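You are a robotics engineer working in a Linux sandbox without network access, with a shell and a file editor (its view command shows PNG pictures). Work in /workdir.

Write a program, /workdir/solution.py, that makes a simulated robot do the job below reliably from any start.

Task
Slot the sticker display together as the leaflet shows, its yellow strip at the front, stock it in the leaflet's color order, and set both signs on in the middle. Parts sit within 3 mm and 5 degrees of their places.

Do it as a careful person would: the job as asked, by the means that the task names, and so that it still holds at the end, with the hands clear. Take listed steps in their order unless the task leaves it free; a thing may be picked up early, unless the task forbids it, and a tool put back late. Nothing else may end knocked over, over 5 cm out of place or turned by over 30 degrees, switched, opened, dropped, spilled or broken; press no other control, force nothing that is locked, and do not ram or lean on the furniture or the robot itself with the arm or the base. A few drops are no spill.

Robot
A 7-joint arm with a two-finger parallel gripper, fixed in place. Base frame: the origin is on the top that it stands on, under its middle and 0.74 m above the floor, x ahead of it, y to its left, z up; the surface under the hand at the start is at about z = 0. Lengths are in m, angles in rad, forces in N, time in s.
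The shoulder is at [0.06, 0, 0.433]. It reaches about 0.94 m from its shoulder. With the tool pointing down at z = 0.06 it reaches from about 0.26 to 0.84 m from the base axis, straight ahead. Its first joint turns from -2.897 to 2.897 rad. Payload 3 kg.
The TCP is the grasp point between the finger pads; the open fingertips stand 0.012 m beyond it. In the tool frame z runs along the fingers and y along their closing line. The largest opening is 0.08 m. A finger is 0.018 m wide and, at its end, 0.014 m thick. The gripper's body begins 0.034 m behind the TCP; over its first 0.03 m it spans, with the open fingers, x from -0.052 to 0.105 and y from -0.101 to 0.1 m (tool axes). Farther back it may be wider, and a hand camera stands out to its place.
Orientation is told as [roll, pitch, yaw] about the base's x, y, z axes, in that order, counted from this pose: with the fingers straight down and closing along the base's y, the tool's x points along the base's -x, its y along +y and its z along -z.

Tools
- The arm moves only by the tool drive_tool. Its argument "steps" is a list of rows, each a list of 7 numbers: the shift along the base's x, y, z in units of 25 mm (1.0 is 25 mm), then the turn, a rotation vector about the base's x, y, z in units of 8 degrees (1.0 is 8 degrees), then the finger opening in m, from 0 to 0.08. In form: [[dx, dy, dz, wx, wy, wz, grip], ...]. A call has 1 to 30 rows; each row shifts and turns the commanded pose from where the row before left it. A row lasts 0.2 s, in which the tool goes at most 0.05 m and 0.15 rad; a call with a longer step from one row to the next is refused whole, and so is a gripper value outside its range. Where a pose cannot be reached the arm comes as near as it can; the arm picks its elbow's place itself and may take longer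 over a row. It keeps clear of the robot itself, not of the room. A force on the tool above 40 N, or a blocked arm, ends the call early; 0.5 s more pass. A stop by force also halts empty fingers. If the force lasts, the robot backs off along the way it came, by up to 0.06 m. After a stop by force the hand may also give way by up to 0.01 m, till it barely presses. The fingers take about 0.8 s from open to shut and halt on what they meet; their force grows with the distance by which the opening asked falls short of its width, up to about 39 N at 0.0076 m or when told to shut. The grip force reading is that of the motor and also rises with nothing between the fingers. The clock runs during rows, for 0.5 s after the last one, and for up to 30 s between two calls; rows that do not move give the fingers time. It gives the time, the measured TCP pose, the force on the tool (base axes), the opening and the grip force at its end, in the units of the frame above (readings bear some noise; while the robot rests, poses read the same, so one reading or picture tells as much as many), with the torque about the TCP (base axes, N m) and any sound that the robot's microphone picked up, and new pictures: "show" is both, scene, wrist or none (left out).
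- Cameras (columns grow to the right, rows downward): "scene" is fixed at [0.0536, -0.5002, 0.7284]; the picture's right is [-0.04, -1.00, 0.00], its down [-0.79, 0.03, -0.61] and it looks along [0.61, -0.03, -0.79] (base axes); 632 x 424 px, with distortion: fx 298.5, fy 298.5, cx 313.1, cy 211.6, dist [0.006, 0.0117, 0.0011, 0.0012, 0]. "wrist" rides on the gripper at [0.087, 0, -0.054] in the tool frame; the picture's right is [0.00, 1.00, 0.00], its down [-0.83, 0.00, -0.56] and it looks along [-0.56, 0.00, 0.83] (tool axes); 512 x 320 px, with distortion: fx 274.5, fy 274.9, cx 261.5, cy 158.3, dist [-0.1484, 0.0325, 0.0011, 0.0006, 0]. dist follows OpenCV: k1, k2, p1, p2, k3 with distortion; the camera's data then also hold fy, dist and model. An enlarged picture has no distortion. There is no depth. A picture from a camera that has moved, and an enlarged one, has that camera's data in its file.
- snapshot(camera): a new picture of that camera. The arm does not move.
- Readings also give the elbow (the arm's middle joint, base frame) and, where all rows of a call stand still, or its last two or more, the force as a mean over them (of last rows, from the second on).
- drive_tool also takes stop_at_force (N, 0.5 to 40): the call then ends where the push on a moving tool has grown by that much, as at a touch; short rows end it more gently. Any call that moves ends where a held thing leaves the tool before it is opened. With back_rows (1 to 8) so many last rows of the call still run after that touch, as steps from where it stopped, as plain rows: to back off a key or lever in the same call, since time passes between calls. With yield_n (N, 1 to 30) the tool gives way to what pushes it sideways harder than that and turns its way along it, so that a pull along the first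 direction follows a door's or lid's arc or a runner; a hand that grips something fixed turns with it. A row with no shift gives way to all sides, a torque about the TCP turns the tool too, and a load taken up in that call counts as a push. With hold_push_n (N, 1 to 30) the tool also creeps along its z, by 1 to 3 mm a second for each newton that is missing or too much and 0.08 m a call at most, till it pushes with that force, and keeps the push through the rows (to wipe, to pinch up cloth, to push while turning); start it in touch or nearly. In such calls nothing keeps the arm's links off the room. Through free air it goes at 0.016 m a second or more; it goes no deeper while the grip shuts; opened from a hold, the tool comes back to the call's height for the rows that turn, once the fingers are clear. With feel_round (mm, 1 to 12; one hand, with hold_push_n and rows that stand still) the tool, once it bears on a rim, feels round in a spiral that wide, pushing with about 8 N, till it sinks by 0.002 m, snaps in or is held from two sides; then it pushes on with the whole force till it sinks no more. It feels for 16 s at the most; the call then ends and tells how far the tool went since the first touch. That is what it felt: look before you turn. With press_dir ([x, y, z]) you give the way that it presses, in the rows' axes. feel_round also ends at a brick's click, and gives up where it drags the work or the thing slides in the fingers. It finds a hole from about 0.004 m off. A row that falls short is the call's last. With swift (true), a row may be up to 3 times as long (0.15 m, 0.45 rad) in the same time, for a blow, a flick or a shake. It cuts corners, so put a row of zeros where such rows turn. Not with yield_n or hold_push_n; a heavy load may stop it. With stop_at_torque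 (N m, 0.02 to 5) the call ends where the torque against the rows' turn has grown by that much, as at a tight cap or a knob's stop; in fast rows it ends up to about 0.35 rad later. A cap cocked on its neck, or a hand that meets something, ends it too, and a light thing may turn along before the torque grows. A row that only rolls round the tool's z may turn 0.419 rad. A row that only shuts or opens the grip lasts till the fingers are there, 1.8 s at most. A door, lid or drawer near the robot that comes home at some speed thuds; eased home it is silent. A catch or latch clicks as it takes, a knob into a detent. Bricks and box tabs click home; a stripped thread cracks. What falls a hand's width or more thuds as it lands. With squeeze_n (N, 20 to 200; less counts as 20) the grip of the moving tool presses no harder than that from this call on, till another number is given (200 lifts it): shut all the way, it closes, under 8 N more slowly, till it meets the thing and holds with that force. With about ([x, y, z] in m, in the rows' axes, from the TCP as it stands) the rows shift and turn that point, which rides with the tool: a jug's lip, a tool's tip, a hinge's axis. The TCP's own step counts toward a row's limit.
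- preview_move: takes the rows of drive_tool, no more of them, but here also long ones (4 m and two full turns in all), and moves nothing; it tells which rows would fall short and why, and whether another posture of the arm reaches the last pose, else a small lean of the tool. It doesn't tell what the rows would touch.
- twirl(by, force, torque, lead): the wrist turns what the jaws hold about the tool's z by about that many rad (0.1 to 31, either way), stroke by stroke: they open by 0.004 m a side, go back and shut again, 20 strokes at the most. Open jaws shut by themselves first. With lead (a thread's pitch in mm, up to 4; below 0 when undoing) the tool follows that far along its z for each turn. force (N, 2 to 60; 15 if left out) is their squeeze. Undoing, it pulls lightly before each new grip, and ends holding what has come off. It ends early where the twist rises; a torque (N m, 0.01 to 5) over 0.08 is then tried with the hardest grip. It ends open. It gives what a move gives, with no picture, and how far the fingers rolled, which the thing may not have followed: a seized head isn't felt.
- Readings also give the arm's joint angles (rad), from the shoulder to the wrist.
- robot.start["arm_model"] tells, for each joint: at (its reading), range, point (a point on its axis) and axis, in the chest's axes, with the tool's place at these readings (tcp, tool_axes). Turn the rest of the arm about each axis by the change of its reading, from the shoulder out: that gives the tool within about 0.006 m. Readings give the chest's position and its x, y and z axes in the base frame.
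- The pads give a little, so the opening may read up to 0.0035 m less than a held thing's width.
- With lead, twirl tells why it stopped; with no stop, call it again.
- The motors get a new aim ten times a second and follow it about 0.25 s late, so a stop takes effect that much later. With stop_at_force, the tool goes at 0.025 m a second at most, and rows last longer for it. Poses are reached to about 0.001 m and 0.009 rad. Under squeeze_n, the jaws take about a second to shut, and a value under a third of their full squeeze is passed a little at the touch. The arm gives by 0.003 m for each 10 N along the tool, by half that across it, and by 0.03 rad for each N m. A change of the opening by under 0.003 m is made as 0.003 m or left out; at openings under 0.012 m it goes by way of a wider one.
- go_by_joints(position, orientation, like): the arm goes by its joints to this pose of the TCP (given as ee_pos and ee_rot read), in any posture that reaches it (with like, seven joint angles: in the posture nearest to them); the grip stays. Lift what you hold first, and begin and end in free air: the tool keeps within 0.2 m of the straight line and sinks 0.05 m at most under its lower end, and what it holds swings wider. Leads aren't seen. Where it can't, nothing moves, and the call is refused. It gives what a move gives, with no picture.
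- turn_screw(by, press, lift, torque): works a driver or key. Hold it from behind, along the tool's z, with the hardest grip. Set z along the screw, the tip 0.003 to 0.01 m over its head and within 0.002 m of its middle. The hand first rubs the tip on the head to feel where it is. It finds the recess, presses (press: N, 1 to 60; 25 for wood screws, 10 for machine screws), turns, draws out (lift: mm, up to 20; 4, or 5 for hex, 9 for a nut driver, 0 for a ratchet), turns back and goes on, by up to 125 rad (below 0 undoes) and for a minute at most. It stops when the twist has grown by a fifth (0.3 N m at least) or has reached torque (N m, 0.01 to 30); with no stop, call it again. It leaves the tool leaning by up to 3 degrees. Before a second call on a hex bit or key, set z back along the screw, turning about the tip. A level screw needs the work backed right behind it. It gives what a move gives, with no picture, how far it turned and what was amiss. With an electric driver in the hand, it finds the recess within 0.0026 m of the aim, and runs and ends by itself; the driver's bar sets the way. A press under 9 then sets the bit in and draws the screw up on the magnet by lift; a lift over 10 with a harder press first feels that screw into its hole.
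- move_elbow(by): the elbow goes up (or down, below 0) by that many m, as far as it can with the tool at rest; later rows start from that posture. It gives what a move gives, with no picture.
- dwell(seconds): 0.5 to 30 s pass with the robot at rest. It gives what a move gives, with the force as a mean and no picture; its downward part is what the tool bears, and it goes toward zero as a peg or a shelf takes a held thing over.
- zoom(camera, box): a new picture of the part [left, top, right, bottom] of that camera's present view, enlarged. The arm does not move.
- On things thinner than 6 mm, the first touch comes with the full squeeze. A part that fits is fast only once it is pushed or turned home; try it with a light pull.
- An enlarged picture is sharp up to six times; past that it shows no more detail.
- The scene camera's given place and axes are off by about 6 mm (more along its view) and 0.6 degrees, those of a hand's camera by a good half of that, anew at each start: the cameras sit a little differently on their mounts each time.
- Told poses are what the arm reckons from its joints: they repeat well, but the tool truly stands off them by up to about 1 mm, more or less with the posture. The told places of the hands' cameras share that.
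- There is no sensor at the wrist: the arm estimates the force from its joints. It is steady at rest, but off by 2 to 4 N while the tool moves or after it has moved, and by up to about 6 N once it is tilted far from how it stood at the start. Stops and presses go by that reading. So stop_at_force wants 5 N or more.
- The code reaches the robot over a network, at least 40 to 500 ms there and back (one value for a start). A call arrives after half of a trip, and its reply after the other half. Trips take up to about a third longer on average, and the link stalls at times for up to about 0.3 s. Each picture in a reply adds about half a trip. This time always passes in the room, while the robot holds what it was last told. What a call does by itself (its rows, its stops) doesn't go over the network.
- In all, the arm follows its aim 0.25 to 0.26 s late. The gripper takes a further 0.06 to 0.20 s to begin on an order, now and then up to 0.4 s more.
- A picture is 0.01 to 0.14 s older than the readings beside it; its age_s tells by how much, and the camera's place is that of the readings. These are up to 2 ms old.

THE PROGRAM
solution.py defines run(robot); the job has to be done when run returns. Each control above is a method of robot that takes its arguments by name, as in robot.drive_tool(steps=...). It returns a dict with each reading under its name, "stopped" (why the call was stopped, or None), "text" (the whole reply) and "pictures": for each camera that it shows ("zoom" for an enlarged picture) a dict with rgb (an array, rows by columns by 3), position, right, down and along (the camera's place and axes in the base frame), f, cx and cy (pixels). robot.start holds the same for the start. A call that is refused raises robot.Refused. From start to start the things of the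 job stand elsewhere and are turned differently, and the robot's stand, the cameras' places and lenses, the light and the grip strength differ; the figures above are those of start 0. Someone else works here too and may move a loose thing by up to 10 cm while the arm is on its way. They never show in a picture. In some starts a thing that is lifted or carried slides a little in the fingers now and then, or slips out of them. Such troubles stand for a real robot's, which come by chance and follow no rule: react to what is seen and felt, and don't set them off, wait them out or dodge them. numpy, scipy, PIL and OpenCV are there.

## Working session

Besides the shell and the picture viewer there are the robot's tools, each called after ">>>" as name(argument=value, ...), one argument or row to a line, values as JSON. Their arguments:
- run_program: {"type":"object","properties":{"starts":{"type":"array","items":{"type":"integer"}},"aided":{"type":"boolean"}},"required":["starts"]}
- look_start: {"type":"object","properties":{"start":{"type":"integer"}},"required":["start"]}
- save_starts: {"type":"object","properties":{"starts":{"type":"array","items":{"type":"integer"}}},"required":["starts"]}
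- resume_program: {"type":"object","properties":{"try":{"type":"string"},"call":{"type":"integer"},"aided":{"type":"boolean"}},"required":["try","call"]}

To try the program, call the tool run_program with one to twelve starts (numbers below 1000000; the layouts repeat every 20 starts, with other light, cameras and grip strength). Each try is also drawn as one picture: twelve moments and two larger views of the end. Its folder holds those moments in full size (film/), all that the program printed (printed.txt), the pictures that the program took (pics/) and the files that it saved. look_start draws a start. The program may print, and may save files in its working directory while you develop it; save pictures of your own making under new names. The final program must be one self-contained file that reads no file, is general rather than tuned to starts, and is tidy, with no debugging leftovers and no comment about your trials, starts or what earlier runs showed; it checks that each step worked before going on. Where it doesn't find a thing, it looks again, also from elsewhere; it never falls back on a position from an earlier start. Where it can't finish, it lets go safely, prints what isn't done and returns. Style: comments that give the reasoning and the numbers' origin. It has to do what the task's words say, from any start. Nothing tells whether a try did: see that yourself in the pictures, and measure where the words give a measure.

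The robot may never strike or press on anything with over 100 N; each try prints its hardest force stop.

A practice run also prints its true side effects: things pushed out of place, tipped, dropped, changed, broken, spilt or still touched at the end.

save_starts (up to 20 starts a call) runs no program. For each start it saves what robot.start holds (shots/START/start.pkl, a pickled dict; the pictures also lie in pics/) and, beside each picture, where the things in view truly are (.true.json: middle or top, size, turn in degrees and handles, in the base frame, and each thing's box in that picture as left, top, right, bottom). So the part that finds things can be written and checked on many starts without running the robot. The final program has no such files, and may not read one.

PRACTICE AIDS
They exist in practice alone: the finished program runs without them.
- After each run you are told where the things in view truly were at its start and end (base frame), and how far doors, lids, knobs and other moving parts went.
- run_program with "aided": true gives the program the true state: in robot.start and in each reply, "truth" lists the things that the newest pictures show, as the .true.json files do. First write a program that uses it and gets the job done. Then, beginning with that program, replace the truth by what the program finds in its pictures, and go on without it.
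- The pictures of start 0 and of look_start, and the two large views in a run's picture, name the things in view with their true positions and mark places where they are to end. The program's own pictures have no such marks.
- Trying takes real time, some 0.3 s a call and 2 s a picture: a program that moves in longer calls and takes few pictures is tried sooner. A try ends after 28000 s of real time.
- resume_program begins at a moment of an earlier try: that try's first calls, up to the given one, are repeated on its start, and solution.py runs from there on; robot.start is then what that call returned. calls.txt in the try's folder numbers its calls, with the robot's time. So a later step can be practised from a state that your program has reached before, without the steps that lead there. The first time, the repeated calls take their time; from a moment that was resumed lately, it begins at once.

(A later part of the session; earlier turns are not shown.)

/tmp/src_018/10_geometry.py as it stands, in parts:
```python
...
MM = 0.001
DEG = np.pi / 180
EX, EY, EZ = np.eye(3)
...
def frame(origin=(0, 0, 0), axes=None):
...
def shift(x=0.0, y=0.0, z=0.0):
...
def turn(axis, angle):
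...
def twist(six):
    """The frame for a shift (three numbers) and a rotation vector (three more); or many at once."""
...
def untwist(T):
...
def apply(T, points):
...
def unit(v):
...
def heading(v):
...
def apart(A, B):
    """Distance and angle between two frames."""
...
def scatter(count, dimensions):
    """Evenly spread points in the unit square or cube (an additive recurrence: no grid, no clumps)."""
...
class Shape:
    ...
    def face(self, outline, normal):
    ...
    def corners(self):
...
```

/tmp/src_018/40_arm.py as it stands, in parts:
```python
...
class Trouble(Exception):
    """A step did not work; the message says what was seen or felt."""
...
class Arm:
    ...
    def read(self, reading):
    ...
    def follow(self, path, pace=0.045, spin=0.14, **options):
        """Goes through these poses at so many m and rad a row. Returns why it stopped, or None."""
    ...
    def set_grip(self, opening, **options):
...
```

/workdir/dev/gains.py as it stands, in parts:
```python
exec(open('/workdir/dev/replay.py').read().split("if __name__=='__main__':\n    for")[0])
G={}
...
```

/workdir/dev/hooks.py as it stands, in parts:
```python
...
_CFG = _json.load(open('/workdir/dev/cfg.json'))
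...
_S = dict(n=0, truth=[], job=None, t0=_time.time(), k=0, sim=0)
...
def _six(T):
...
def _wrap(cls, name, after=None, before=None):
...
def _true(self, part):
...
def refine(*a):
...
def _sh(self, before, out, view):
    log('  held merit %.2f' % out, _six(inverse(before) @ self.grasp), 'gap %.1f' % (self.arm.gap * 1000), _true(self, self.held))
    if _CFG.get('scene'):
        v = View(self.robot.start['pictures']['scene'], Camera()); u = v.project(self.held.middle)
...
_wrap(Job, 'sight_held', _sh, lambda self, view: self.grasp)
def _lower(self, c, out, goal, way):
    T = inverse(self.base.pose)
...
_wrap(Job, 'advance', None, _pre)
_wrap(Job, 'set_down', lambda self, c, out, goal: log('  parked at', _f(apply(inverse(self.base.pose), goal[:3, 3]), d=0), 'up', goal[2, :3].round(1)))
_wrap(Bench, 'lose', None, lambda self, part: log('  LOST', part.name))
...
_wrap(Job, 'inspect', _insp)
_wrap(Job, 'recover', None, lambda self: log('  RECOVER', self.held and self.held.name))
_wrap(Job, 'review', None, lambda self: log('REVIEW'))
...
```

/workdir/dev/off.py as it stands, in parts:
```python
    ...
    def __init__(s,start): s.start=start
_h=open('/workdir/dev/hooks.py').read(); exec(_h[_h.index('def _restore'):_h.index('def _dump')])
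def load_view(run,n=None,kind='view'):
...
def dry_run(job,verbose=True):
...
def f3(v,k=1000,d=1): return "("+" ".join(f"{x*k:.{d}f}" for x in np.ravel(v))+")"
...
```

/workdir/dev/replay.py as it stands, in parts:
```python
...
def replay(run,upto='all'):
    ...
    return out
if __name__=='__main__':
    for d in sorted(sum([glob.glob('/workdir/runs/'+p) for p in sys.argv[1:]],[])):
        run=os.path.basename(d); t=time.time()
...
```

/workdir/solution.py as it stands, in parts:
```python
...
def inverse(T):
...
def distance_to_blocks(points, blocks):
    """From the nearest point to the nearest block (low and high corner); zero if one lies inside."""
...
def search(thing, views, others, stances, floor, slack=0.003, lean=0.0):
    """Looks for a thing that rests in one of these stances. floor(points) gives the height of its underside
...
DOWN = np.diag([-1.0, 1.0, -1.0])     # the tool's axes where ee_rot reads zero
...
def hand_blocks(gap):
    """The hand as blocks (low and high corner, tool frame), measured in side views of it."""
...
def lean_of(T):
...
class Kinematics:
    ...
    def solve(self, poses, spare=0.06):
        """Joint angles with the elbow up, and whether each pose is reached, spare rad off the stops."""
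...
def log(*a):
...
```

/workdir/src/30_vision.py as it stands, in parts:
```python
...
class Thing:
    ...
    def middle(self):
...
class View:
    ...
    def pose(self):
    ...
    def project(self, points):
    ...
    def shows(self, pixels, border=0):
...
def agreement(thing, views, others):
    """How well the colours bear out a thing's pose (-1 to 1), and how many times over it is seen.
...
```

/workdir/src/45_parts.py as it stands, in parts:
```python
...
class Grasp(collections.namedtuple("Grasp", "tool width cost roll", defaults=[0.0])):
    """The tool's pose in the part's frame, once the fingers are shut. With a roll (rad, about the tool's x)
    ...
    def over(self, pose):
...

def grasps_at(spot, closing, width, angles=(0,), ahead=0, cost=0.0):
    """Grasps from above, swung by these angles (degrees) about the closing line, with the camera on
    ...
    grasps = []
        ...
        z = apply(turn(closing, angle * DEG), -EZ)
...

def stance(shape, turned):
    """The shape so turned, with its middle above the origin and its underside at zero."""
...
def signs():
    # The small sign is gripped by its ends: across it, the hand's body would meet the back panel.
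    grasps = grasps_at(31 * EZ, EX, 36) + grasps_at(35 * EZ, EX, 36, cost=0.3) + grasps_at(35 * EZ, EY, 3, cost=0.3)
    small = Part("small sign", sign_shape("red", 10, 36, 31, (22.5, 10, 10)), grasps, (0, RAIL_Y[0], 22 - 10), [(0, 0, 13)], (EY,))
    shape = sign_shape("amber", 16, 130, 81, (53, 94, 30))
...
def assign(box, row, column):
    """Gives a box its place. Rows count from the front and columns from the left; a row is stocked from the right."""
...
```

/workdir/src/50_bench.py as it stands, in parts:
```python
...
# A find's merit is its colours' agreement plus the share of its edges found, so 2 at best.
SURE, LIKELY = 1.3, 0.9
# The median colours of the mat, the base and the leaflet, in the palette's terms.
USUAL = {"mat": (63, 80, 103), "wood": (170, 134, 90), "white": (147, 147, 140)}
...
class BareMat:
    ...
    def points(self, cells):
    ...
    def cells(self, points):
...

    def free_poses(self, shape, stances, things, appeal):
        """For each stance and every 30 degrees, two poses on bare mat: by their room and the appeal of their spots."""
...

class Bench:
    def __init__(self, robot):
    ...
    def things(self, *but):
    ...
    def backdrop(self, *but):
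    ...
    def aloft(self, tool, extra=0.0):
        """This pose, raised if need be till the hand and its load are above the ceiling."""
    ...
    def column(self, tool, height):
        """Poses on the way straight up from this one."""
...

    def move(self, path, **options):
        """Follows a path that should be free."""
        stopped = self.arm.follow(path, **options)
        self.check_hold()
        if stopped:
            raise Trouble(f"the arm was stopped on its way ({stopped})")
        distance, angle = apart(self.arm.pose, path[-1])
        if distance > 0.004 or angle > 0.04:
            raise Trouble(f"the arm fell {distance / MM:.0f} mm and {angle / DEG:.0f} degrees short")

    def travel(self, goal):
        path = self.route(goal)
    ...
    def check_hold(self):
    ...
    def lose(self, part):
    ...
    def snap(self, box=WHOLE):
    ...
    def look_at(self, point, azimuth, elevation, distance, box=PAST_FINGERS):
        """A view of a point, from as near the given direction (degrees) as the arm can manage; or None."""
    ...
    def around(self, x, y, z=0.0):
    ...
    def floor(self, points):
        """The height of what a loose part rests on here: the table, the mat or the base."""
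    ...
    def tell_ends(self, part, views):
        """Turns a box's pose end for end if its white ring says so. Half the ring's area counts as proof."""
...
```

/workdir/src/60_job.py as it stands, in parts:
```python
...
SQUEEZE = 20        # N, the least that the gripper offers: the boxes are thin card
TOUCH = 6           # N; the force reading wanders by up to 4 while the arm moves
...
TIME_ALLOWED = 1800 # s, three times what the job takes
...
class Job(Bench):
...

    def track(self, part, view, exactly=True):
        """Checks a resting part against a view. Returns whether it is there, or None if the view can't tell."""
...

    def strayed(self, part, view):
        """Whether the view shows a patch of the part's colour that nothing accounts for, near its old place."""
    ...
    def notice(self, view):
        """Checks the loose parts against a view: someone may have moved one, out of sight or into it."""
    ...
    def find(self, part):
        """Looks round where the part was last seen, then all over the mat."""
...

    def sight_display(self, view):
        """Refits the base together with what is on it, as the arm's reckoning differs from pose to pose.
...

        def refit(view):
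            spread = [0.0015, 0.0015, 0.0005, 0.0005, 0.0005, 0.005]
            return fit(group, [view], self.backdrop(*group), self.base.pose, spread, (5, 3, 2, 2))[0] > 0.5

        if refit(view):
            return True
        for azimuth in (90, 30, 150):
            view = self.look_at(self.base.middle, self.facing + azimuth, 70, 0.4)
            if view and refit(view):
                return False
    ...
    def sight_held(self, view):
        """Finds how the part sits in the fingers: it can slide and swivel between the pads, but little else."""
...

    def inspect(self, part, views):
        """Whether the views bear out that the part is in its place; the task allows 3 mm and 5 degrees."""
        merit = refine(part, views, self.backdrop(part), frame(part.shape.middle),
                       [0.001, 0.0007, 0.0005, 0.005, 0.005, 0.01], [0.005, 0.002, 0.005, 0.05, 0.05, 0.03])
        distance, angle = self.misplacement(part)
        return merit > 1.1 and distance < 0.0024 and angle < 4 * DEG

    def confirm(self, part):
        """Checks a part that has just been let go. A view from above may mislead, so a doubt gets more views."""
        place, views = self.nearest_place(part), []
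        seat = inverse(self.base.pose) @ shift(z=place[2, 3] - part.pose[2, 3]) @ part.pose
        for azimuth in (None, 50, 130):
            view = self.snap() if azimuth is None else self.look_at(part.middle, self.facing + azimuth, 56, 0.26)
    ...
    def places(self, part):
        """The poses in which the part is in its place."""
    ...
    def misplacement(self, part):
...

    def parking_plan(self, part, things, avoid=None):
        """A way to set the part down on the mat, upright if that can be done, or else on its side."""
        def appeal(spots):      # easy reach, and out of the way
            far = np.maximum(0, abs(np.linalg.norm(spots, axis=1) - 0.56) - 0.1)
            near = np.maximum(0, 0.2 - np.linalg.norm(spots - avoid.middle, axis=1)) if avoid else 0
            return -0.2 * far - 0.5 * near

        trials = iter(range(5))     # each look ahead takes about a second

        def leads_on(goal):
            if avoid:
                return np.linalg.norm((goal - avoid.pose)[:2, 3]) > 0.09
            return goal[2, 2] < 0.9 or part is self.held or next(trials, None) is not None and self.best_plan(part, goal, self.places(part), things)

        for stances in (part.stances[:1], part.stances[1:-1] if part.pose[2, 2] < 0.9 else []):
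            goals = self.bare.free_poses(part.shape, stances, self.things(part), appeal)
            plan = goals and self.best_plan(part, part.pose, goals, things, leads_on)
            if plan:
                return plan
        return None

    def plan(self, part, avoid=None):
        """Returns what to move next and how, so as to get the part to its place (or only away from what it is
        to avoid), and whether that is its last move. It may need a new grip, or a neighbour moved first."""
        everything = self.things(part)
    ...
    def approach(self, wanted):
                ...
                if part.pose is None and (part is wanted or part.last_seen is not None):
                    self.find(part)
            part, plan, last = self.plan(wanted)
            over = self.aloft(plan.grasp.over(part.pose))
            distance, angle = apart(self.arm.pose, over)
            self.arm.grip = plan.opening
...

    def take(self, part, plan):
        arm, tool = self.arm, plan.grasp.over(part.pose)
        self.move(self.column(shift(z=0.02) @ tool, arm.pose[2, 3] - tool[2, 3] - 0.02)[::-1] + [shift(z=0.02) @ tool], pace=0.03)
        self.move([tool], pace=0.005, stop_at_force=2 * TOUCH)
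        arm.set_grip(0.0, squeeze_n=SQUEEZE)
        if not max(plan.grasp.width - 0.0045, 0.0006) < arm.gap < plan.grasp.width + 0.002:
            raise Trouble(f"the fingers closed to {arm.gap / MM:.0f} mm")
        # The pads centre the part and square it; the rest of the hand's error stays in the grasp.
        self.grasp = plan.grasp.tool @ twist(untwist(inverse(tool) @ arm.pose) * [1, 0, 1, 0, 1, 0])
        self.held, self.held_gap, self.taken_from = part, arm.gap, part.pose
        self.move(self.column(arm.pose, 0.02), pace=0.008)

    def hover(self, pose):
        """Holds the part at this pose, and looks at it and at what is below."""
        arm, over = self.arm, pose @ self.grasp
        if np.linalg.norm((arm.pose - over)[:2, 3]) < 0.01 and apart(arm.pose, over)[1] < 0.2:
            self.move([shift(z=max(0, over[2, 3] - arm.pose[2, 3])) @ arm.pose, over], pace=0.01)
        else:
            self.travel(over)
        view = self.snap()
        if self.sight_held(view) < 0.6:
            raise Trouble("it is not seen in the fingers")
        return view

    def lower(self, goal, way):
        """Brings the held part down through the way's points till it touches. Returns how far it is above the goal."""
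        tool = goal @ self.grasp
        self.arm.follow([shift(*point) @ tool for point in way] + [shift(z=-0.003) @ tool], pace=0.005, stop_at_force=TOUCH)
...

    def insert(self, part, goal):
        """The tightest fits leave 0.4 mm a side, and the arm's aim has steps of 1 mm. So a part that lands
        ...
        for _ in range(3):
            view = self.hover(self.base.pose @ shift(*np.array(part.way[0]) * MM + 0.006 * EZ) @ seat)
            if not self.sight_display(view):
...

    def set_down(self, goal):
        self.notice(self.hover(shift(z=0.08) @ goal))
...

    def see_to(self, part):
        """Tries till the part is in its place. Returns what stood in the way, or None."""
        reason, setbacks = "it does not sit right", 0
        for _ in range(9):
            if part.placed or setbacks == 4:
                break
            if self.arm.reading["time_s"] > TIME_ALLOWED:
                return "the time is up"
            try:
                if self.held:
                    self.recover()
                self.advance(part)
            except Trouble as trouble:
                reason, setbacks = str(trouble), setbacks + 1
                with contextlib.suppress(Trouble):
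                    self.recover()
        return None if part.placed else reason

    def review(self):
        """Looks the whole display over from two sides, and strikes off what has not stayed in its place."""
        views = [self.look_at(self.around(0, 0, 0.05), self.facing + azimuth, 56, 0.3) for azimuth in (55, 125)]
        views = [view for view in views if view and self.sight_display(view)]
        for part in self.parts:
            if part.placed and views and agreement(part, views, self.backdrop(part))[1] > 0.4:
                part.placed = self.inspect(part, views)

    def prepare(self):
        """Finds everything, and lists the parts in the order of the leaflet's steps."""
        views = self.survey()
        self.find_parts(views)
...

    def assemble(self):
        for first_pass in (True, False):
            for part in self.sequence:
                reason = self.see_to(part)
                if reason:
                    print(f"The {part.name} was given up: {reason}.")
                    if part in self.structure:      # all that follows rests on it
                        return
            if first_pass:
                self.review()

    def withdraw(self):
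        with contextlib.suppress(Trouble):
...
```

View /workdir/v/a.png

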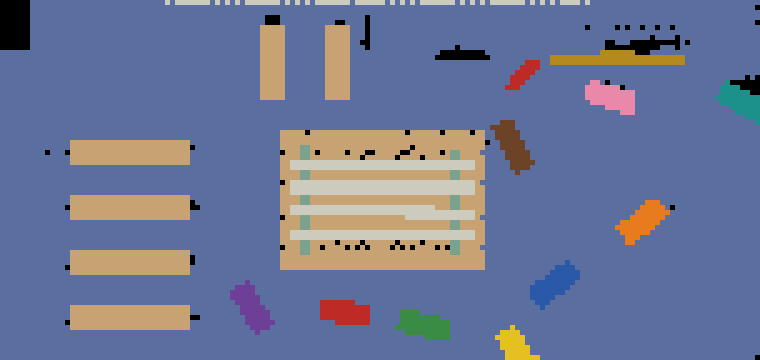

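```bash
cd /workdir && python - <<'E'
p='/workdir/src/45_parts.py'; s=open(p).read()
a=s.index('def grasps_at'); b=s.index('def stance')
s=s[:a]+'''def grasps_at(spot, closing, width, angles=(0,), ahead=0, cost=0.0, inward=-EZ):
    """Grasps from above (or along inward), swung by these angles (degrees) about the closing line, with
    the camera on either side. The TCP lies at the spot (mm), or so far from it toward the camera."""
    grasps = []
    for angle, y in itertools.product(angles, (closing, -closing)):
        z = apply(turn(closing, angle * DEG), inward)
        x = np.cross(y, z)
        grasps.append(Grasp(frame((spot + ahead * x) * MM, np.transpose([x, y, z])), width * MM, cost))
    return grasps


def box_grasps():
    """Across each pair of faces and from all round, so that a box that lies can be fetched and stood up.
    Over its broad face the TCP stays 1.5 mm outside, or leaning fingertips would reach the table."""
    grasps, half = [], np.array([23, 8.5, 32])
    for closing, outward, inset in itertools.product(np.eye(3), itertools.product((-1, 0, 1), repeat=3), (6, 1)):
        outward = np.array(outward)
        spot = 32 * EZ + outward * (half - [inset, -1.5, inset])
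        if outward.any() and not outward @ closing and (inset == 6 or not outward[1]) and (outward[1] or not closing[2]):
            grasps += grasps_at(spot, closing, 2 * half @ closing, range(-45, 46, 15), inward=-unit(outward),
                                cost=0.2 * (inset < 6) + 0.1 * (abs(outward).sum() > 1) + 0.3 * closing[2])
    return grasps


'''+s[b:]
s=s.replace('''    grasps = grasps_at(31 * EZ, EX, 36) + grasps_at(35 * EZ, EX, 36, cost=0.3) + grasps_at(35 * EZ, EY, 3, cost=0.3)
''','''    swings = range(-40, 41, 20)
    grasps = (grasps_at(31 * EZ, EX, 36, swings) + grasps_at(35 * EZ, EX, 36, swings, cost=0.3)
              + grasps_at(35 * EZ, EY, 3, swings, cost=0.3))
''')
open(p,'w').write(s)

p='/workdir/src/50_bench.py'; s=open(p).read()
a=s.index('    def free_poses'); b=s.index('class Bench')
s=s[:a]+'''    def free_poses(self, shape, resting, things, appeal):
        """For every 30 degrees, three poses in this stance on bare mat: by their room and the appeal of their spots."""
        free = self.votes > 0
        free[[0, -1]] = free[:, [0, -1]] = False
        for thing in things:
            free[self.cells(apply(thing.pose, thing.shape.skin))] = False
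        distance = distance_transform_edt(free) * self.CELL
        spots = self.points(2 * np.argwhere(free[::2, ::2]))
        body = np.r_[shape.corners, shape.corners[0] + shape.size * scatter(30, 3)]
        poses = []
        for yaw in range(0, 360, 30):
            turned = turn(EZ, yaw * DEG) @ resting
            room = distance[self.cells(spots[:, None] + apply(turned, body))].min(1)
            merit = np.where(room > 0.009, np.minimum(room, 0.04) + appeal(spots), -np.inf)
            for _ in range(3):
                if np.isfinite(merit.max(initial=-np.inf)):
                    spot = spots[merit.argmax()]
                    poses.append(frame(spot) @ turned)
                    merit[np.linalg.norm(spots - spot, axis=1) < 0.08] = -np.inf
        return poses


'''+s[b:]
open(p,'w').write(s)

p='/workdir/src/60_job.py'; s=open(p).read()
a=s.index('    def parking_plan'); b=s.index('    def plan(')
s=s[:a]+'''    def parking_plan(self, part, things, avoid=None):
        """A way to set the part down on the mat: upright if that can be done, or else as it lies now.
        The spot must take it away from what it is to avoid, or a step nearer to its place."""
        def appeal(spots):      # easy reach, room for the hand's length beside the display, and out of the way
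            cost = np.maximum(0, abs(np.linalg.norm(spots, axis=1) - 0.56) - 0.1)
            for thing, weight in ((self.base, 1), (avoid, 2.5)):
                cost += weight * np.maximum(0, 0.21 - np.linalg.norm(spots - thing.middle, axis=1)) if thing else 0
            return -0.2 * cost

        def leads_on(goal):
            if avoid:
                return np.linalg.norm((goal - avoid.pose)[:2, 3]) > 0.09
            return part is self.held or next(trials, 0) and self.best_plan(part, goal, onward, things)

        upright, lying = (self.bare.free_poses(part.shape, resting, self.things(part), appeal)
                          for resting in (part.stances[0], stance(part.shape, frame(axes=part.pose[:3, :3]))))
        for goals, onward in ((upright, self.places(part)), (lying * (part.pose[2, 2] < 0.9), upright)):
            trials = itertools.repeat(1, 3000 // len(part.grasps))      # looking ahead takes 3 ms a grasp
            plan = goals and self.best_plan(part, part.pose, goals, things, leads_on)
            if plan:
                return plan
        return None

'''+s[b:]
s=s.replace("(lying * (part.pose[2, 2] < 0.9), upright)","(lying if part.pose[2, 2] < 0.9 else [], upright)")
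open(p,'w').write(s)
E
cat > /tmp/a.py <<'E'
exec(open('/workdir/dev/off.py').read().split("if __name__")[0])
print(len(box_grasps()))
for r,n,name in (('42',142,'small sign'),('50',239,'teal box'),('53',259,'purple box'),('47',168,'orange box')):
  for flip in (0,1):
    job,_=load_view('018_start'+r,n,'state'); part=job.by[name]
    if flip and part.flip is None: continue
    if flip: part.pose=part.pose@part.flip
    job.sequence=[part]; print(r,flip); dry_run(job)
E
python /tmp/a.py; grep -h -B1 -A7 "blocked" runs/018_start45/log.txt runs/018_start54/log.txt | cut -c1-330
```

```text
448
42 0
   small sign |  PARK (-179 112 -18) (0 0 35) w 3 lean 0 0 roll 0 price 0.82 open 17 t 1.1
   small sign |   (0 0 31) w 36 lean 0 0 roll 0 price 0.13 open 49 t 0.1
50 0
   teal box |  PARK (-168 146 -11) (0 10 32) w 46 lean 15 15 roll 0 price 1.37 open 53 t 1.7
   teal box |  PARK (-142 -94 -19) (0 10 58) w 46 lean 45 45 roll 0 price 2.57 open 53 t 1.3
   teal box |   (0 0 63) w 17 lean 0 0 roll 0 price 0.32 open 35 t 0.3
50 1
   teal box |  PARK (-171 130 -11) (0 10 32) w 46 lean 15 15 roll 0 price 1.26 open 53 t 1.4
   teal box |  PARK (-142 -94 -19) (0 10 58) w 46 lean 45 45 roll 0 price 2.65 open 53 t 1.8
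   teal box |   (0 0 63) w 17 lean 0 0 roll 0 price 0.32 open 35 t 0.3
53 0
   purple box |  PARK (154 -90 -10) (0 10 32) w 46 lean 15 15 roll 0 price 1.18 open 53 t 2.5
   purple box |  PARK (-137 -98 -18) (0 10 32) w 46 lean 45 45 roll 0 price 2.23 open 54 t 1.1
   purple box |   (0 0 63) w 17 lean 0 0 roll 0 price 0.28 open 29 t 0.3
53 1
   purple box |  PARK (-137 -98 -18) (0 10 32) w 46 lean 45 45 roll 0 price 2.65 open 52 t 0.7
   purple box |   (0 0 63) w 17 lean 0 0 roll 0 price 0.28 open 29 t 0.3
47 0
   orange box |  PARK (-151 -66 5) (-17 0 58) w 17 lean 30 30 roll 0 price 1.56 open 35 t 1.6
   orange box |  PARK (-132 -102 -18) (0 0 58) w 17 lean 45 45 roll 0 price 1.73 open 29 t 1.4
   orange box |   (0 0 63) w 17 lean 0 0 roll 0 price 0.43 open 35 t 0.5
47 1
   orange box |  PARK (-151 -89 5) (17 0 6) w 17 lean 30 30 roll 0 price 1.57 open 35 t 1.5
   orange box |  PARK (-142 -102 -18) (22 0 32) w 17 lean 45 45 roll 0 price 2.58 open 24 t 1.6
   orange box |   (0 0 63) w 17 lean 0 0 roll 0 price 0.46 open 35 t 0.5
[ 49  112s] HIGH STEP real 392 cpu 27
[ 53  120s] STOPPED stopped in row 4: the arm was blocked; the commanded pose is now the measured one | time_s: 120.0 ee_pos: [0.2418, -0.0696, 0.0591] ee_rot: [0.002, 0.351, 0.782] contact_force: [-0.9, 1.2, 2.0] torque: [-0.04, -0.08, 0.21] finger_gap: 0.0365 grasp_force: 0.0 joint angles: [0.291, 0.614, -0.103, 2.978, 0.712, 
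[ 53  120s] TROUBLE in move : the arm was stopped on its way (stopped in row 4: the arm was blocked; the commanded pose is now the measured one)
[ 53  120s]   RECOVER None
[ 55  124s] HIGH STEP real 434 cpu 28
[ 61  133s]   took high step (30 0 47) w 24 open 36 gap 23.6 lean 28 roll 0 price 1.32 r 0.25  TRUE-est (-1 1 -0) tilt 0/0 yaw 0
[ 63  136s]   held merit 1.39 (-0.0 0.0 -0.2)(0.0 0.0 -0.1) gap 23.6  TRUE-est (-2 0 0) tilt 0/0 yaw 0
[ 65  140s]   lower h=-0.5 off (-0.4 -0.3) F (-1 1 2) 
[ 68  143s]   inspect high step ok 1 merit 1.53 0.5 mm 0.1 deg (-0.5 -0.1 -0.1)  TRUE-est (-1 -0 -0) tilt 0/0 yaw 0
[ 68  143s] LEFT SIDE real 532 cpu 29
--
[ 39   95s] HIGH STEP real 290 cpu 25
[ 43  104s] STOPPED stopped in row 4: the arm was blocked; the commanded pose is now the measured one | time_s: 103.6 ee_pos: [0.2033, -0.0705, 0.0596] ee_rot: [0.004, 0.526, 0.0] contact_force: [2.1, -0.8, 1.3] torque: [0.1, 0.43, -0.13] finger_gap: 0.0333 grasp_force: 0.1 joint angles: [0.305, 0.564, -0.29, 2.927, 0.696, 0.26,
[ 43  104s] TROUBLE in move : the arm was stopped on its way (stopped in row 4: the arm was blocked; the commanded pose is now the measured one)
[ 43  104s]   RECOVER None
[ 45  107s] HIGH STEP real 325 cpu 26
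[ 49  113s] STOPPED stopped in row 5: the arm was blocked; the commanded pose is now the measured one | time_s: 113.4 ee_pos: [0.2041, -0.0699, 0.0574] ee_rot: [0.004, 0.525, -0.002] contact_force: [0.8, -0.4, 0.8] torque: [-0.03, 0.22, 0.06] finger_gap: 0.0353 grasp_force: 0.1 joint angles: [0.298, 0.572, -0.283, 2.92, 0.703, 0
[ 49  113s] TROUBLE in move : the arm was stopped on its way (stopped in row 5: the arm was blocked; the commanded pose is now the measured one)
[ 49  113s]   RECOVER None
[ 51  117s] HIGH STEP real 354 cpu 28
[ 57  126s]   took high step (-45 0 48) w 24 open 34 gap 23.4 lean 34 roll 0 price 2.17 r 0.22  TRUE-est (1 1 -1) tilt 0/0 yaw 0
[ 59  129s]   held merit 1.37 (0.6 -0.1 -0.1)(0.0 0.2 0.0) gap 23.4  TRUE-est (1 1 -0) tilt 0/0 yaw 0
[ 60  129s]   display True share 0.92 (0.5 -0.3 0.5)(0.0 0.0 0.0)
[ 61  132s]   lower h=-0.1 off (0.6 -0.1) F (1 -0 1) 
[ 64  136s]   inspect high step ok 1 merit 1.47 0.4 mm 0.1 deg (0.1 -0.4 -0.1)  TRUE-est (1 2 -0) tilt 0/0 yaw 0
```

```bash
cd /workdir
cat > /tmp/a.py <<'E'
exec(open('/workdir/dev/off.py').read().split("if __name__")[0])
import re
for r in ('45','54','47','57','42','55'):
    L=open(f'/workdir/runs/018_start{r}/log.txt').read().split('\n')
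    for i,l in enumerate(L):
        if 'blocked' in l and 'ee_pos' in l:
            pos,rot=(eval(re.search(k+r': (\[.*?\])',l).group(1)) for k in ('ee_pos','ee_rot')); T=frame(pos,Rotation.from_euler('xyz',rot).as_matrix()@DOWN)
            job,_=load_view('018_start'+r,int(l[1:4])-2); q,ok=job.arm.chain.solve([T])
            print(r,'BLOCKED room',[round(distance_to_blocks(apply(inverse(T),job.pedestal.shape.skin),b[None])*1000) for b in hand_blocks(0.035)[8:]],q.round(2),l.split('joint angles:')[1][:60])
        if 'took high' in l:
            n=int(l[1:4]); vs=[int(f[-7:-4]) for f in sorted(glob.glob(f'/workdir/runs/018_start{r}/view*.pkl'))]
            j0,_=load_view('018_start'+r,max(v for v in vs if v<n)); j1,_=load_view('018_start'+r,min(v for v in vs if v>n))
            T=j0.by['high step'].pose@j1.grasp; q,ok=j0.arm.chain.solve([T])
            print(r,'ok',f3(T[:3,3],d=0),'lean %.0f'%(lean_of(T)/DEG),[round(distance_to_blocks(apply(inverse(T),j0.pedestal.shape.skin),b[None])*1000) for b in hand_blocks(0.035)[8:]],q.round(2))
print(job.arm.chain.low,job.arm.chain.high)
E
python /tmp/a.py; grep -h "preview" -r runs/*/calls.txt | head -2; grep -l "preview" runs/*/solution.py | head
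```

```text
45 BLOCKED room [13, 26, 91, 50, 71, 55] [[ 0.56  0.73 -0.76  2.9  -1.14 -0.23  0.2 ]]  [0.291, 0.614, -0.103, 2.978, 0.712, -0.199, -1.265] elbow:
45 ok (243 -70 57) lean 20 [14, 25, 92, 48, 70, 56] [[ 0.54  0.71 -0.73  2.93 -0.98 -0.22  0.06]]
54 BLOCKED room [50, 60, 103, 9, 39, 74] [[-0.23  0.49 -0.17  2.94 -0.52  0.23  0.14]]  [0.305, 0.564, -0.29, 2.927, 0.696, 0.26, -0.709] elbow: [0
54 BLOCKED room [50, 60, 104, 10, 40, 75] [[-0.22  0.5  -0.17  2.94 -0.51  0.22  0.13]]  [0.298, 0.572, -0.283, 2.92, 0.703, 0.258, -0.71] elbow: [0
54 ok (204 -71 58) lean 30 [50, 60, 104, 10, 40, 75] [[-0.23  0.5  -0.17  2.94 -0.52  0.23  0.13]]
47 ok (242 -70 56) lean 20 [13, 24, 91, 47, 69, 56] [[ 0.53  0.71 -0.71  2.94 -0.91 -0.22 -0.  ]]
57 ok (151 -220 55) lean 0 [0, 12, 49, 71, 81, 63] [[-1.17  0.62 -0.    2.98  0.   -0.46 -1.18]]
42 ok (221 -120 57) lean 20 [60, 64, 114, 19, 46, 70] [[-0.2   0.53 -0.35  2.95 -0.43 -0.   -0.11]]
55 ok (227 128 57) lean 15 [0, 16, 73, 25, 50, 64] [[ 0.72  0.51 -0.05  2.97 -0.04 -0.07 -0.08]]
[-2.86234 -1.72788 -2.86234  0.10472 -2.86234 -0.57596 -3.64774] [2.86234 1.72788 2.86234 3.03687 2.86234 3.12414 2.07694]
149 193.6 s preview_move
runs/007_start2/solution.py
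```

```bash
cd /workdir && for r in 45 53 54; do echo == $r; grep -h "took.*box\|left the tool\|held merit.*(-\?[0-9.]* -\?[0-9.]* -[2-9]\|held merit.*(-\?[0-9.]* -\?[0-9.]* -1[0-9]\|LOST" runs/018_start$r/log.txt | cut -c1-210 | sed 's/price.*//; s/lean 0 roll 0//'; done; grep -h -A3 -B3 "^2[0-9][0-9] " runs/018_start45/calls.txt | sed -n '1,3p'
```

```text
== 45
[168  310s]   took yellow box (0 0 63) w 46 open 62 gap 44.8  
[181  332s]   took orange box (0 0 63) w 17 open 35 gap 16.3  
[194  356s]   took red box (0 0 63) w 17 open 35 gap 16.3  
[207  379s]   took blue box (0 0 63) w 17 open 35 gap 16.3  
[209  384s]   held merit 1.71 (2.5 0.1 -11.2)(0.1 -0.8 0.1) gap 16.0  TRUE-est (-3 0 2) tilt 1/1 yaw -0
[220  404s]   took teal box (0 0 63) w 17 open 35 gap 16.3  
[233  428s]   took green box (0 0 63) w 17 open 35 gap 16.3  
[246  450s]   took brown box (0 0 63) w 17 open 33 gap 16.3  
[259  471s]   took pink box (22 0 63) w 17 open 35 gap 16.3  
[272  497s]   took purple box (0 0 63) w 17 open 35 gap 12.2  
[273  498s] STOPPED stopped in row 1: the held thing left the tool; the commanded pose is now the measured one | time_s: 497.7 ee_pos: [0.7195, 0.2615, 0.096] ee_rot: [0.002, -0.003, 2.684] contact_force: [-0.9
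[273  498s]   LOST purple box
[284  518s]   took purple box (0 0 63) w 17 open 35 gap 16.3  
== 53
[151  309s]   took yellow box (0 0 63) w 46 open 61 gap 45.8  
[153  311s]   held merit 1.51 (1.6 -0.1 -5.4)(-0.0 -0.4 -0.0) gap 44.8  TRUE-est (0 -2 1) tilt 0/0 yaw 0
[164  332s]   took orange box (0 0 63) w 17 open 35 gap 16.3  
[177  359s]   took red box (0 0 63) w 17 open 35 gap 16.3 lean 1 roll 0 
[190  386s]   took blue box (0 0 63) w 17 open 33 gap 16.3  
[203  411s]   took teal box (0 0 63) w 17 open 35 gap 16.3  
[216  436s] STOPPED stopped in row 4: the held thing left the tool; the commanded pose is now the measured one | time_s: 435.9 ee_pos: [0.7072, 0.1585, 0.0915] ee_rot: [-0.003, -0.004, 0.396] contact_force: [-1
[216  436s]   LOST green box
[226  450s]   took green box (0 0 63) w 17 open 32 gap 16.3  
[239  475s]   took brown box (0 0 63) w 17 open 35 gap 16.3 lean 15 roll 0 
[252  500s]   took pink box (0 0 63) w 17 open 35 gap 16.3  
== 54
[163  313s]   took yellow box (0 0 63) w 46 open 63 gap 45.1  
[176  336s]   took orange box (0 0 63) w 17 open 29 gap 16.4 lean 1 roll 0 
[189  367s]   took red box (-22 0 63) w 17 open 25 gap 16.4 lean 30 roll 0 
[201  391s]   took red box (0 0 63) w 17 open 35 gap 16.4  
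[203  393s]   held merit 1.68 (1.0 -0.1 -2.3)(-0.0 -1.0 0.3) gap 16.1  TRUE-est (1 1 1) tilt 1/1 yaw -0
[214  412s]   took blue box (0 0 63) w 46 open 62 gap 45.1 lean 1 roll 0 
[227  445s]   took teal box (0 0 58) w 17 open 35 gap 16.8 lean 30 roll 0 
[239  466s]   took teal box (0 0 63) w 17 open 35 gap 16.4  
[252  490s]   took green box (0 0 63) w 17 open 33 gap 16.4  
[265  513s]   took brown box (0 0 63) w 17 open 35 gap 16.4  
[278  535s]   took pink box (0 0 63) w 17 open 35 gap 16.4  
[291  560s]   took purple box (0 0 63) w 17 open 35 gap 15.7  
[293  565s]   held merit 1.75 (3.2 0.0 -14.3)(-0.0 -2.4 -0.0) gap 15.7  TRUE-est (-1 1 3) tilt 1/3 yaw 0
197 358.9 s zoom
198 363.8 s drive_tool
199 364.8 s drive_tool
```

```bash
cd /workdir && python - <<'E'
p='/workdir/src/45_parts.py'; s=open(p).read()
s=s.replace('''    Over its broad face the TCP stays 1.5 mm outside, or leaning fingertips would reach the table."""''','''    With the TCP 4.5 mm under its top, the fingertips just clear the rail behind a pocket. Over its broad
    face the TCP stays 1.5 mm outside, or leaning fingertips would reach the table."""''')
s=s.replace("repeat=3), (6, 1)):","repeat=3), (4.5, 1)):").replace("(inset == 6 or not outward[1])","(inset > 1 or not outward[1])").replace("cost=0.2 * (inset < 6) +","cost=0.5 * (inset == 1) +")
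open(p,'w').write(s)

p='/workdir/src/50_bench.py'; s=open(p).read()
a=s.index('    def move(self'); b=s.index('    def travel')
s=s[:a]+'''    def move(self, path, **options):
        """Follows a path that should be free."""
        stopped = self.arm.follow(path, **options)
        self.check_hold()
        distance, angle = apart(self.arm.pose, path[-1])
        if distance > 0.004 or angle > 0.04:
            raise Trouble(f"the arm fell {distance / MM:.0f} mm and {angle / DEG:.0f} degrees short ({stopped})")

'''+s[b:]
open(p,'w').write(s)

p='/workdir/src/60_job.py'; s=open(p).read()
# track: split off the refit
a=s.index('    def track(self'); b=s.index('    def strayed')
s=s[:a]+'''    def refit(self, part, view):
        """Brings a resting part's pose up to date, if the view bears that out. Returns the merit."""
        before = part.pose
        merit = refine(part, [view], self.backdrop(part), inverse(part.pose) @ frame(part.middle),
                       [0.002, 0.002, 0.0005, 0.004, 0.004, 0.03], [0.008, 0.008, 0.001, 0.01, 0.01, 0.12])
        part.pose = part.pose if merit > GOOD else before
        return merit

    def track(self, part, view, exactly=True):
        """Checks a resting part against a view. Returns whether it is there, or None if the view can't tell."""
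        if not view.shows(view.project(apply(part.pose, part.shape.corners))).any():
            return None
        match, seen = agreement(part, [view], self.backdrop(part))
        if seen < 0.4:
            return None
        if match > 0.4 and not exactly or self.refit(part, view) > GOOD:
            return True
        return None if match > 0 else False

'''+s[b:]
s=s.replace('''        def refit(view):
''','''        def fits(view):
''').replace("        if refit(view):\n            return True","        if fits(view):\n            return True").replace("if view and refit(view):","if view and fits(view):").replace("                if refit(view):","                if fits(view):")
s=s.replace('''    def sight_display(self, view):''','''    def face(self, box):
        """Looks at a box's print, from either side if need be, to tell which end is its top."""
        for side in (1, -1):
            view = box.in_doubt and self.look_at(box.middle, heading(side * box.pose[:3, 1]) / DEG, 56, 0.26)
            if view:
                self.refit(box, view)
                self.tell_ends(box, [view])
        box.in_doubt = False

    def sight_display(self, view):''')
a=s.index('    def inspect(self'); b=s.index('    def confirm')
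s=s[:a]+'''    def inspect(self, part, views):
        """Whether the views bear out that the part is in its place; the task allows 3 mm and 5 degrees."""
        before = part.pose
        if refine(part, views, self.backdrop(part), frame(part.shape.middle),
                  [0.001, 0.0007, 0.0005, 0.005, 0.005, 0.01], [0.005, 0.002, 0.005, 0.05, 0.05, 0.03]) < GOOD:
            part.pose = before
            return False
        self.tell_ends(part, views)
        distance, angle = self.misplacement(part)
        return distance < 0.0024 and angle < 4 * DEG

'''+s[b:]
s=s.replace('''        upright, lying = (self.bare.free_poses(part.shape, resting, self.things(part), appeal)
                          for resting in (part.stances[0], stance(part.shape, frame(axes=part.pose[:3, :3]))))
''','''        on_side = stance(part.shape, frame(axes=part.pose[:3, :3])) if abs(part.pose[2, 2]) < 0.9 else part.stances[2]
        upright, lying = (self.bare.free_poses(part.shape, resting, self.things(part), appeal)
                          for resting in (part.stances[0], on_side))
''').replace("upright if that can be done, or else as it lies now.","upright if that can be done, or else lying.")
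s=s.replace('''                    self.find(part)
            part, plan, last = self.plan(wanted)
''','''                    self.find(part)
            self.face(wanted)
            part, plan, last = self.plan(wanted)
''')
a=s.index('    def take(self'); b=s.index('    def hover')
s=s[:a]+'''    def take(self, part, plan):
        """Comes down till the fingertips are just over the part, looks once more, grips it and lifts it."""
        arm, near = self.arm, shift(z=0.02) @ plan.grasp.over(part.pose)
        self.move(self.column(near, arm.pose[2, 3] - near[2, 3])[::-1] + [near], pace=0.03)
        merit = self.refit(part, self.snap())
        tool = plan.grasp.over(part.pose)
        distance, angle = apart(near, shift(z=0.02) @ tool)
        if merit < POOR:
            self.lose(part)
        if merit < POOR or distance > 0.004 or angle > 4 * DEG:
            raise Trouble("it is not where it was seen")
        self.move([shift(z=0.015) @ tool, tool], pace=0.005, stop_at_force=2 * TOUCH)
        arm.set_grip(0.0, squeeze_n=SQUEEZE)
        if not max(plan.grasp.width - 0.0045, 0.0006) < arm.gap < plan.grasp.width + 0.002:
            raise Trouble(f"the fingers closed to {arm.gap / MM:.0f} mm")
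        # The pads centre the part and square it; the rest of the hand's error stays in the grasp.
        self.grasp = plan.grasp.tool @ twist(untwist(inverse(tool) @ arm.pose) * [1, 0, 1, 0, 1, 0])
        self.held, self.held_gap, self.taken_from = part, arm.gap, part.pose
        self.move(self.column(arm.pose, 0.02), pace=0.008)
        # What stands by itself is better put back than carried with half the pads off it.
        if not (part.holder or part.carrier):
            self.sight_held(self.snap())
            if apart(self.grasp, plan.grasp.tool)[0] > 0.007:
                self.set_down(self.taken_from, plan.grasp.gap)
                raise Trouble("it slid in the fingers")

'''+s[b:]
a=s.index('    def lower(self'); b=s.index('    def insert')
s=s[:a]+'''    def lower(self, goal, way, beyond=0.003):
        """Brings the held part down through the way's points till it touches. Returns how far it is above the goal."""
        tool = goal @ self.grasp
        self.arm.follow([shift(*point) @ tool for point in [*way, -beyond * EZ]], pace=0.005, stop_at_force=TOUCH)
        self.check_hold()
        return self.arm.pose[2, 3] - tool[2, 3]

'''+s[b:]
s=s.replace("np.array(part.way[0]) * MM + 0.006 * EZ","np.array(part.way[0]) * MM + 0.012 * EZ")
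s=s.replace("if self.sight_held(view) < 0.6:","if self.sight_held(view) < POOR:")
a=s.index('    def set_down'); b=s.index('    def see_to')
s=s[:a]+'''    def set_down(self, goal, gap):
        """Lowers the held part to a pose on the floor. It settles there, however it sat in the fingers."""
        part = self.held
        self.lower(goal, [], 0.015)
        self.let_go(gap)
        part.pose = goal

    def let_go(self, gap):
        self.held = None
        self.arm.set_grip(gap)
        self.move(self.column(self.arm.pose, 0.06), pace=0.015)

    def advance(self, wanted):
        """One carry toward getting this part into its place."""
        part, plan, last = self.approach(wanted)
        self.take(part, plan)
        if last:
            self.insert(part, plan.goal)
            self.let_go(plan.grasp.gap)
            part.placed = self.confirm(part)
        else:
            self.notice(self.hover(shift(z=0.06) @ plan.goal))
            self.set_down(plan.goal, plan.grasp.gap)

    def recover(self):
        """After a step that failed: leaves the hand empty and in free air."""
        arm = self.arm
        if not self.held:
            arm.set_grip(max(arm.grip, arm.gap + 0.008, 0.0122))
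        arm.follow(self.column(arm.pose, self.aloft(arm.pose)[2, 3] - arm.pose[2, 3]), pace=0.015)
        self.check_hold()
        if self.held:
            plan = self.parking_plan(self.held, self.things(self.held))
            goal = plan.goal if plan else self.taken_from
            self.travel(shift(z=0.03) @ goal @ self.grasp)
            self.set_down(goal, max(self.held_gap + 0.01, 0.0122))

'''+s[b:]
a=s.index('    def see_to'); b=s.index('    def prepare')
s=s[:a]+'''    def see_to(self, part):
        """Tries till the part is in its place, or five tries have gone wrong."""
        reason, setbacks = "it does not sit right", 0
        for _ in range(10):
            if part.placed or setbacks == 5:
                break
            if self.arm.reading["time_s"] > TIME_ALLOWED:
                reason = "the time is up"
                break
            try:
                if self.held:
                    self.recover()
                self.advance(part)
            except Trouble as trouble:
                reason, setbacks = str(trouble), setbacks + 1
                with contextlib.suppress(Trouble):
                    self.recover()
        if not part.placed:
            print(f"The {part.name} is given up for now: {reason}.")

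    def review(self):
        """Looks the whole display over from two sides. A part in doubt gets views of its own."""
        views = [self.look_at(self.around(0, 0, 0.05), self.facing + azimuth, 56, 0.3) for azimuth in (55, 125)]
        views = [view for view in views if view and self.sight_display(view)]
        for part in self.parts:
            if part.placed and views and agreement(part, views, self.backdrop(part))[1] > 0.4:
                part.placed = self.inspect(part, views) or self.confirm(part)

'''+s[b:]
a=s.index('    def assemble'); b=s.index('    def withdraw')
s=s[:a]+'''    def assemble(self):
        for part in self.sequence:
            self.see_to(part)
            if part in self.structure and not part.placed:      # all that follows rests on it
                return
        self.review()
        for part in self.sequence[len(self.structure):]:        # the frame itself is pinned by now
            self.see_to(part)

'''+s[b:]
open(p,'w').write(s)
p='/workdir/src/50_bench.py'; s=open(p).read()
s=s.replace('''SURE, LIKELY = 1.3, 0.9
''','''SURE, GOOD, LIKELY, POOR = 1.3, 1.1, 0.9, 0.65
''')
open(p,'w').write(s)
p='/workdir/dev/hooks.py'; s=open(p).read()
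s=s.replace("def _lower(self, c, out, goal, way):","def _lower(self, c, out, goal, *a):")
s=s.replace("lambda self, c, out, goal: log('  parked","lambda self, c, out, goal, gap: log('  parked")
s=s.replace("_wrap(Job, 'recover'","""def _refit(self, before, out, part, view):
    if self.arm.pose[2, 3] < part.middle[2] + 0.075 and np.linalg.norm((self.arm.pose[:3, 3] - part.middle)[:2]) < 0.06 and part is _S.get('taking'):
        log('  last look %.2f' % out, _six(inverse(before) @ part.pose), _true(self, part))
_wrap(Job, 'refit', _refit, lambda self, part, view: part.pose)
_wrap(Job, 'take', lambda *a: _S.update(taking=None), lambda self, part, plan: _S.update(taking=part))
_wrap(Job, 'face', lambda self, c, out, box: c[0] and log('  faced', box.name, 'turned %.0f' % (apart(c[1], box.pose)[1] / DEG), _true(self, box)), lambda self, box: (box.in_doubt, box.pose))
_wrap(Job, 'recover'""")
s=s.replace("    if _CFG.get('scene'):","    if _CFG.get('scene') and self.held:")
open(p,'w').write(s)
E
./build.sh; cat > /tmp/a.py <<'E'
exec(open('/workdir/dev/replay.py').read().split("if __name__=='__main__':\n    for")[0])
for r in sys.argv[1:]:
    job=replay('018_start'+r); print(r,'doubt',[p.name for p in job.parts if p.in_doubt],[(p.name,round(p.pose[2,2])) for p in job.parts if p.pose is not None and p.pose[2,2]<0.9])
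    job.sequence[9:-1] = [assign(job.stock[job.order[row, column]], row, column) for row in range(3) for column in (2, 1, 0)]
    dry_run(job,r=='40')
E
(python /tmp/a.py 40 42 47 > /tmp/r1.txt 2>&1 &  python /tmp/a.py 50 54 55; wait); cat /tmp/r1.txt
```

```text
1990 solution.py
50 doubt [] [('teal box', 0)]
   front rail |   (12 0 24) w 5 lean 0 0 roll 0 price 1.10 open 12 t 1.0
   middle rail |   (12 0 24) w 5 lean 0 0 roll 0 price 1.09 open 12 t 0.9
   small sign | header sign PARK (208 -53 -18) (0 0 76) w 3 lean 0 0 roll 0 price 0.08 open 24 t 1.0
   teal box |  PARK (206 73 -10) (0 10 32) w 46 lean 15 15 roll 0 price 1.03 open 55 t 1.4
   teal box |  PARK (288 77 -18) (0 10 60) w 46 lean 45 45 roll 0 price 2.34 open 53 t 1.4
   green box |  PARK (218 87 -18) (0 0 60) w 46 lean 0 0 roll 0 price 0.12 open 64 t 1.9
   brown box |   (0 10 60) w 46 lean 15 15 roll 0 price 0.92 open 64 t 0.2
   pink box |  PARK (298 87 -18) (0 0 60) w 46 lean 15 15 roll 0 price 0.64 open 64 t 1.0
54 doubt [] []
   high step |   (45 0 48) w 24 lean 30 30 roll 0 price 2.44 open 32 t 0.6
   front rail |   (12 0 24) w 5 lean 0 0 roll 0 price 1.07 open 12 t 1.0
   middle rail |   (-12 0 24) w 5 lean 0 0 roll 0 price 1.07 open 12 t 1.2
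   red box |  PARK (-12 -113 -18) (-18 0 60) w 17 lean 30 30 roll 0 price 1.91 open 24 t 3.6
   teal box |  PARK (-102 -113 -18) (0 0 60) w 17 lean 30 30 roll 0 price 1.21 open 35 t 1.2
55 doubt [] []
   high step |   (0 0 45) w 24 lean 20 0 roll -20 price 3.45 open 47 t 0.8
   front rail |   (-12 0 24) w 5 lean 0 0 roll 0 price 1.07 open 12 t 1.2
   middle rail |   (-12 0 24) w 5 lean 0 0 roll 0 price 1.09 open 12 t 0.8
   back panel |   (12 0 45) w 5 lean 10 10 roll 0 price 0.42 open 24 t 0.1
   yellow box |   (0 10 60) w 46 lean 15 15 roll 0 price 1.27 open 60 t 0.3
   red box |  PARK (-112 -112 -18) (0 0 60) w 46 lean 0 0 roll 0 price 0.43 open 64 t 2.9
   teal box |  PARK (248 78 -18) (0 10 60) w 46 lean 0 0 roll 0 price 0.13 open 58 t 1.8
   green box |   (0 0 63) w 17 lean 15 15 roll 0 price 1.41 open 35 t 0.4
   pink box |   (0 0 63) w 17 lean 15 15 roll 0 price 1.28 open 35 t 0.3
40 doubt ['teal box', 'pink box'] []
   low step | high step PARK (198 48 -18) (0 0 45) w 24 lean 0 0 roll 0 price 0.17 open 35 t 5.5
   low step |   (0 0 21) w 24 lean 0 0 roll 0 price 0.07 open 37 t 0.3
   high step |   (0 0 45) w 24 lean 0 0 roll 0 price 0.29 open 34 t 0.2
   left side |   (22 0 76) w 6 lean 0 0 roll 0 price 0.18 open 18 t 0.0
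   right side |   (22 0 76) w 6 lean 0 0 roll 0 price 0.13 open 24 t 0.0
   front rail |   (-12 0 24) w 5 lean 0 0 roll 0 price 1.09 open 12 t 1.0
   middle rail |   (-12 0 24) w 5 lean 0 0 roll 0 price 1.09 open 12 t 0.9
   rear rail |   (-12 0 24) w 5 lean 0 0 roll 0 price 0.81 open 12 t 0.5
   back panel |   (-12 0 42) w 5 lean 0 0 roll 0 price 0.07 open 24 t 0.1
   small sign |   (0 0 35) w 36 lean 0 0 roll 0 price 0.65 open 47 t 0.3
   yellow box |   (0 -10 60) w 46 lean 15 15 roll 0 price 1.07 open 59 t 0.3
   orange box |   (0 0 63) w 17 lean 0 0 roll 0 price 0.75 open 35 t 1.1
   red box |   (0 0 63) w 17 lean 0 0 roll 0 price 0.69 open 35 t 0.6
   blue box |   (0 -10 60) w 46 lean 0 0 roll 0 price 0.44 open 64 t 0.5
   teal box |   (-22 0 63) w 17 lean 0 0 roll 0 price 0.73 open 35 t 0.1
   green box |   (0 0 60) w 17 lean 0 0 roll 0 price 0.59 open 35 t 0.6
   brown box |   (0 10 60) w 46 lean 0 0 roll 0 price 0.23 open 64 t 0.3
   pink box |   (0 0 60) w 17 lean 0 0 roll 0 price 0.37 open 30 t 0.2
   purple box |   (0 0 60) w 17 lean 0 0 roll 0 price 0.41 open 35 t 0.3
   header sign |   (0 0 76) w 3 lean 0 0 roll 0 price 0.11 open 24 t 0.0
42 doubt [] []
   high step |   (-30 0 47) w 24 lean 20 20 roll 0 price 1.36 open 36 t 0.5
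   right side | purple box PARK (-128 -108 -18) (-18 0 60) w 17 lean 0 0 roll 0 price 0.75 open 25 t 2.2
   front rail |   (12 0 24) w 5 lean 0 0 roll 0 price 1.06 open 12 t 1.0
   middle rail |   (12 0 24) w 5 lean 0 0 roll 0 price 1.07 open 12 t 0.9
   small sign |  PARK (203 42 -18) (0 0 35) w 3 lean 0 0 roll 0 price 0.93 open 17 t 1.4
   small sign |   (0 0 35) w 36 lean 20 20 roll 0 price 1.77 open 46 t 0.5
   teal box |   (0 0 63) w 17 lean 15 15 roll 0 price 1.63 open 35 t 0.4
   pink box |   (-18 0 60) w 17 lean 0 0 roll 0 price 1.14 open 24 t 0.8
47 doubt [] [('orange box', 0)]
   high step |   (-30 0 47) w 24 lean 20 20 roll 0 price 1.36 open 36 t 0.4
   front rail |   (12 0 24) w 5 lean 0 0 roll 0 price 1.09 open 12 t 1.1
   middle rail |   (-12 0 24) w 5 lean 0 0 roll 0 price 1.07 open 12 t 0.9
   small sign |  PARK (168 37 -18) (0 0 35) w 3 lean 0 0 roll 0 price 1.08 open 12 t 1.9
   orange box |  PARK (-142 -90 5) (-18 0 5) w 17 lean 30 30 roll 0 price 1.59 open 35 t 1.4
   orange box |  PARK (-122 -113 -18) (-22 0 32) w 17 lean 45 45 roll 0 price 2.83 open 24 t 1.8
   teal box |  PARK (158 37 -18) (18 0 60) w 17 lean 30 30 roll 0 price 1.31 open 35 t 2.2
   teal box |   (22 0 63) w 17 lean 0 0 roll 0 price 1.01 open 27 t 1.0
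```

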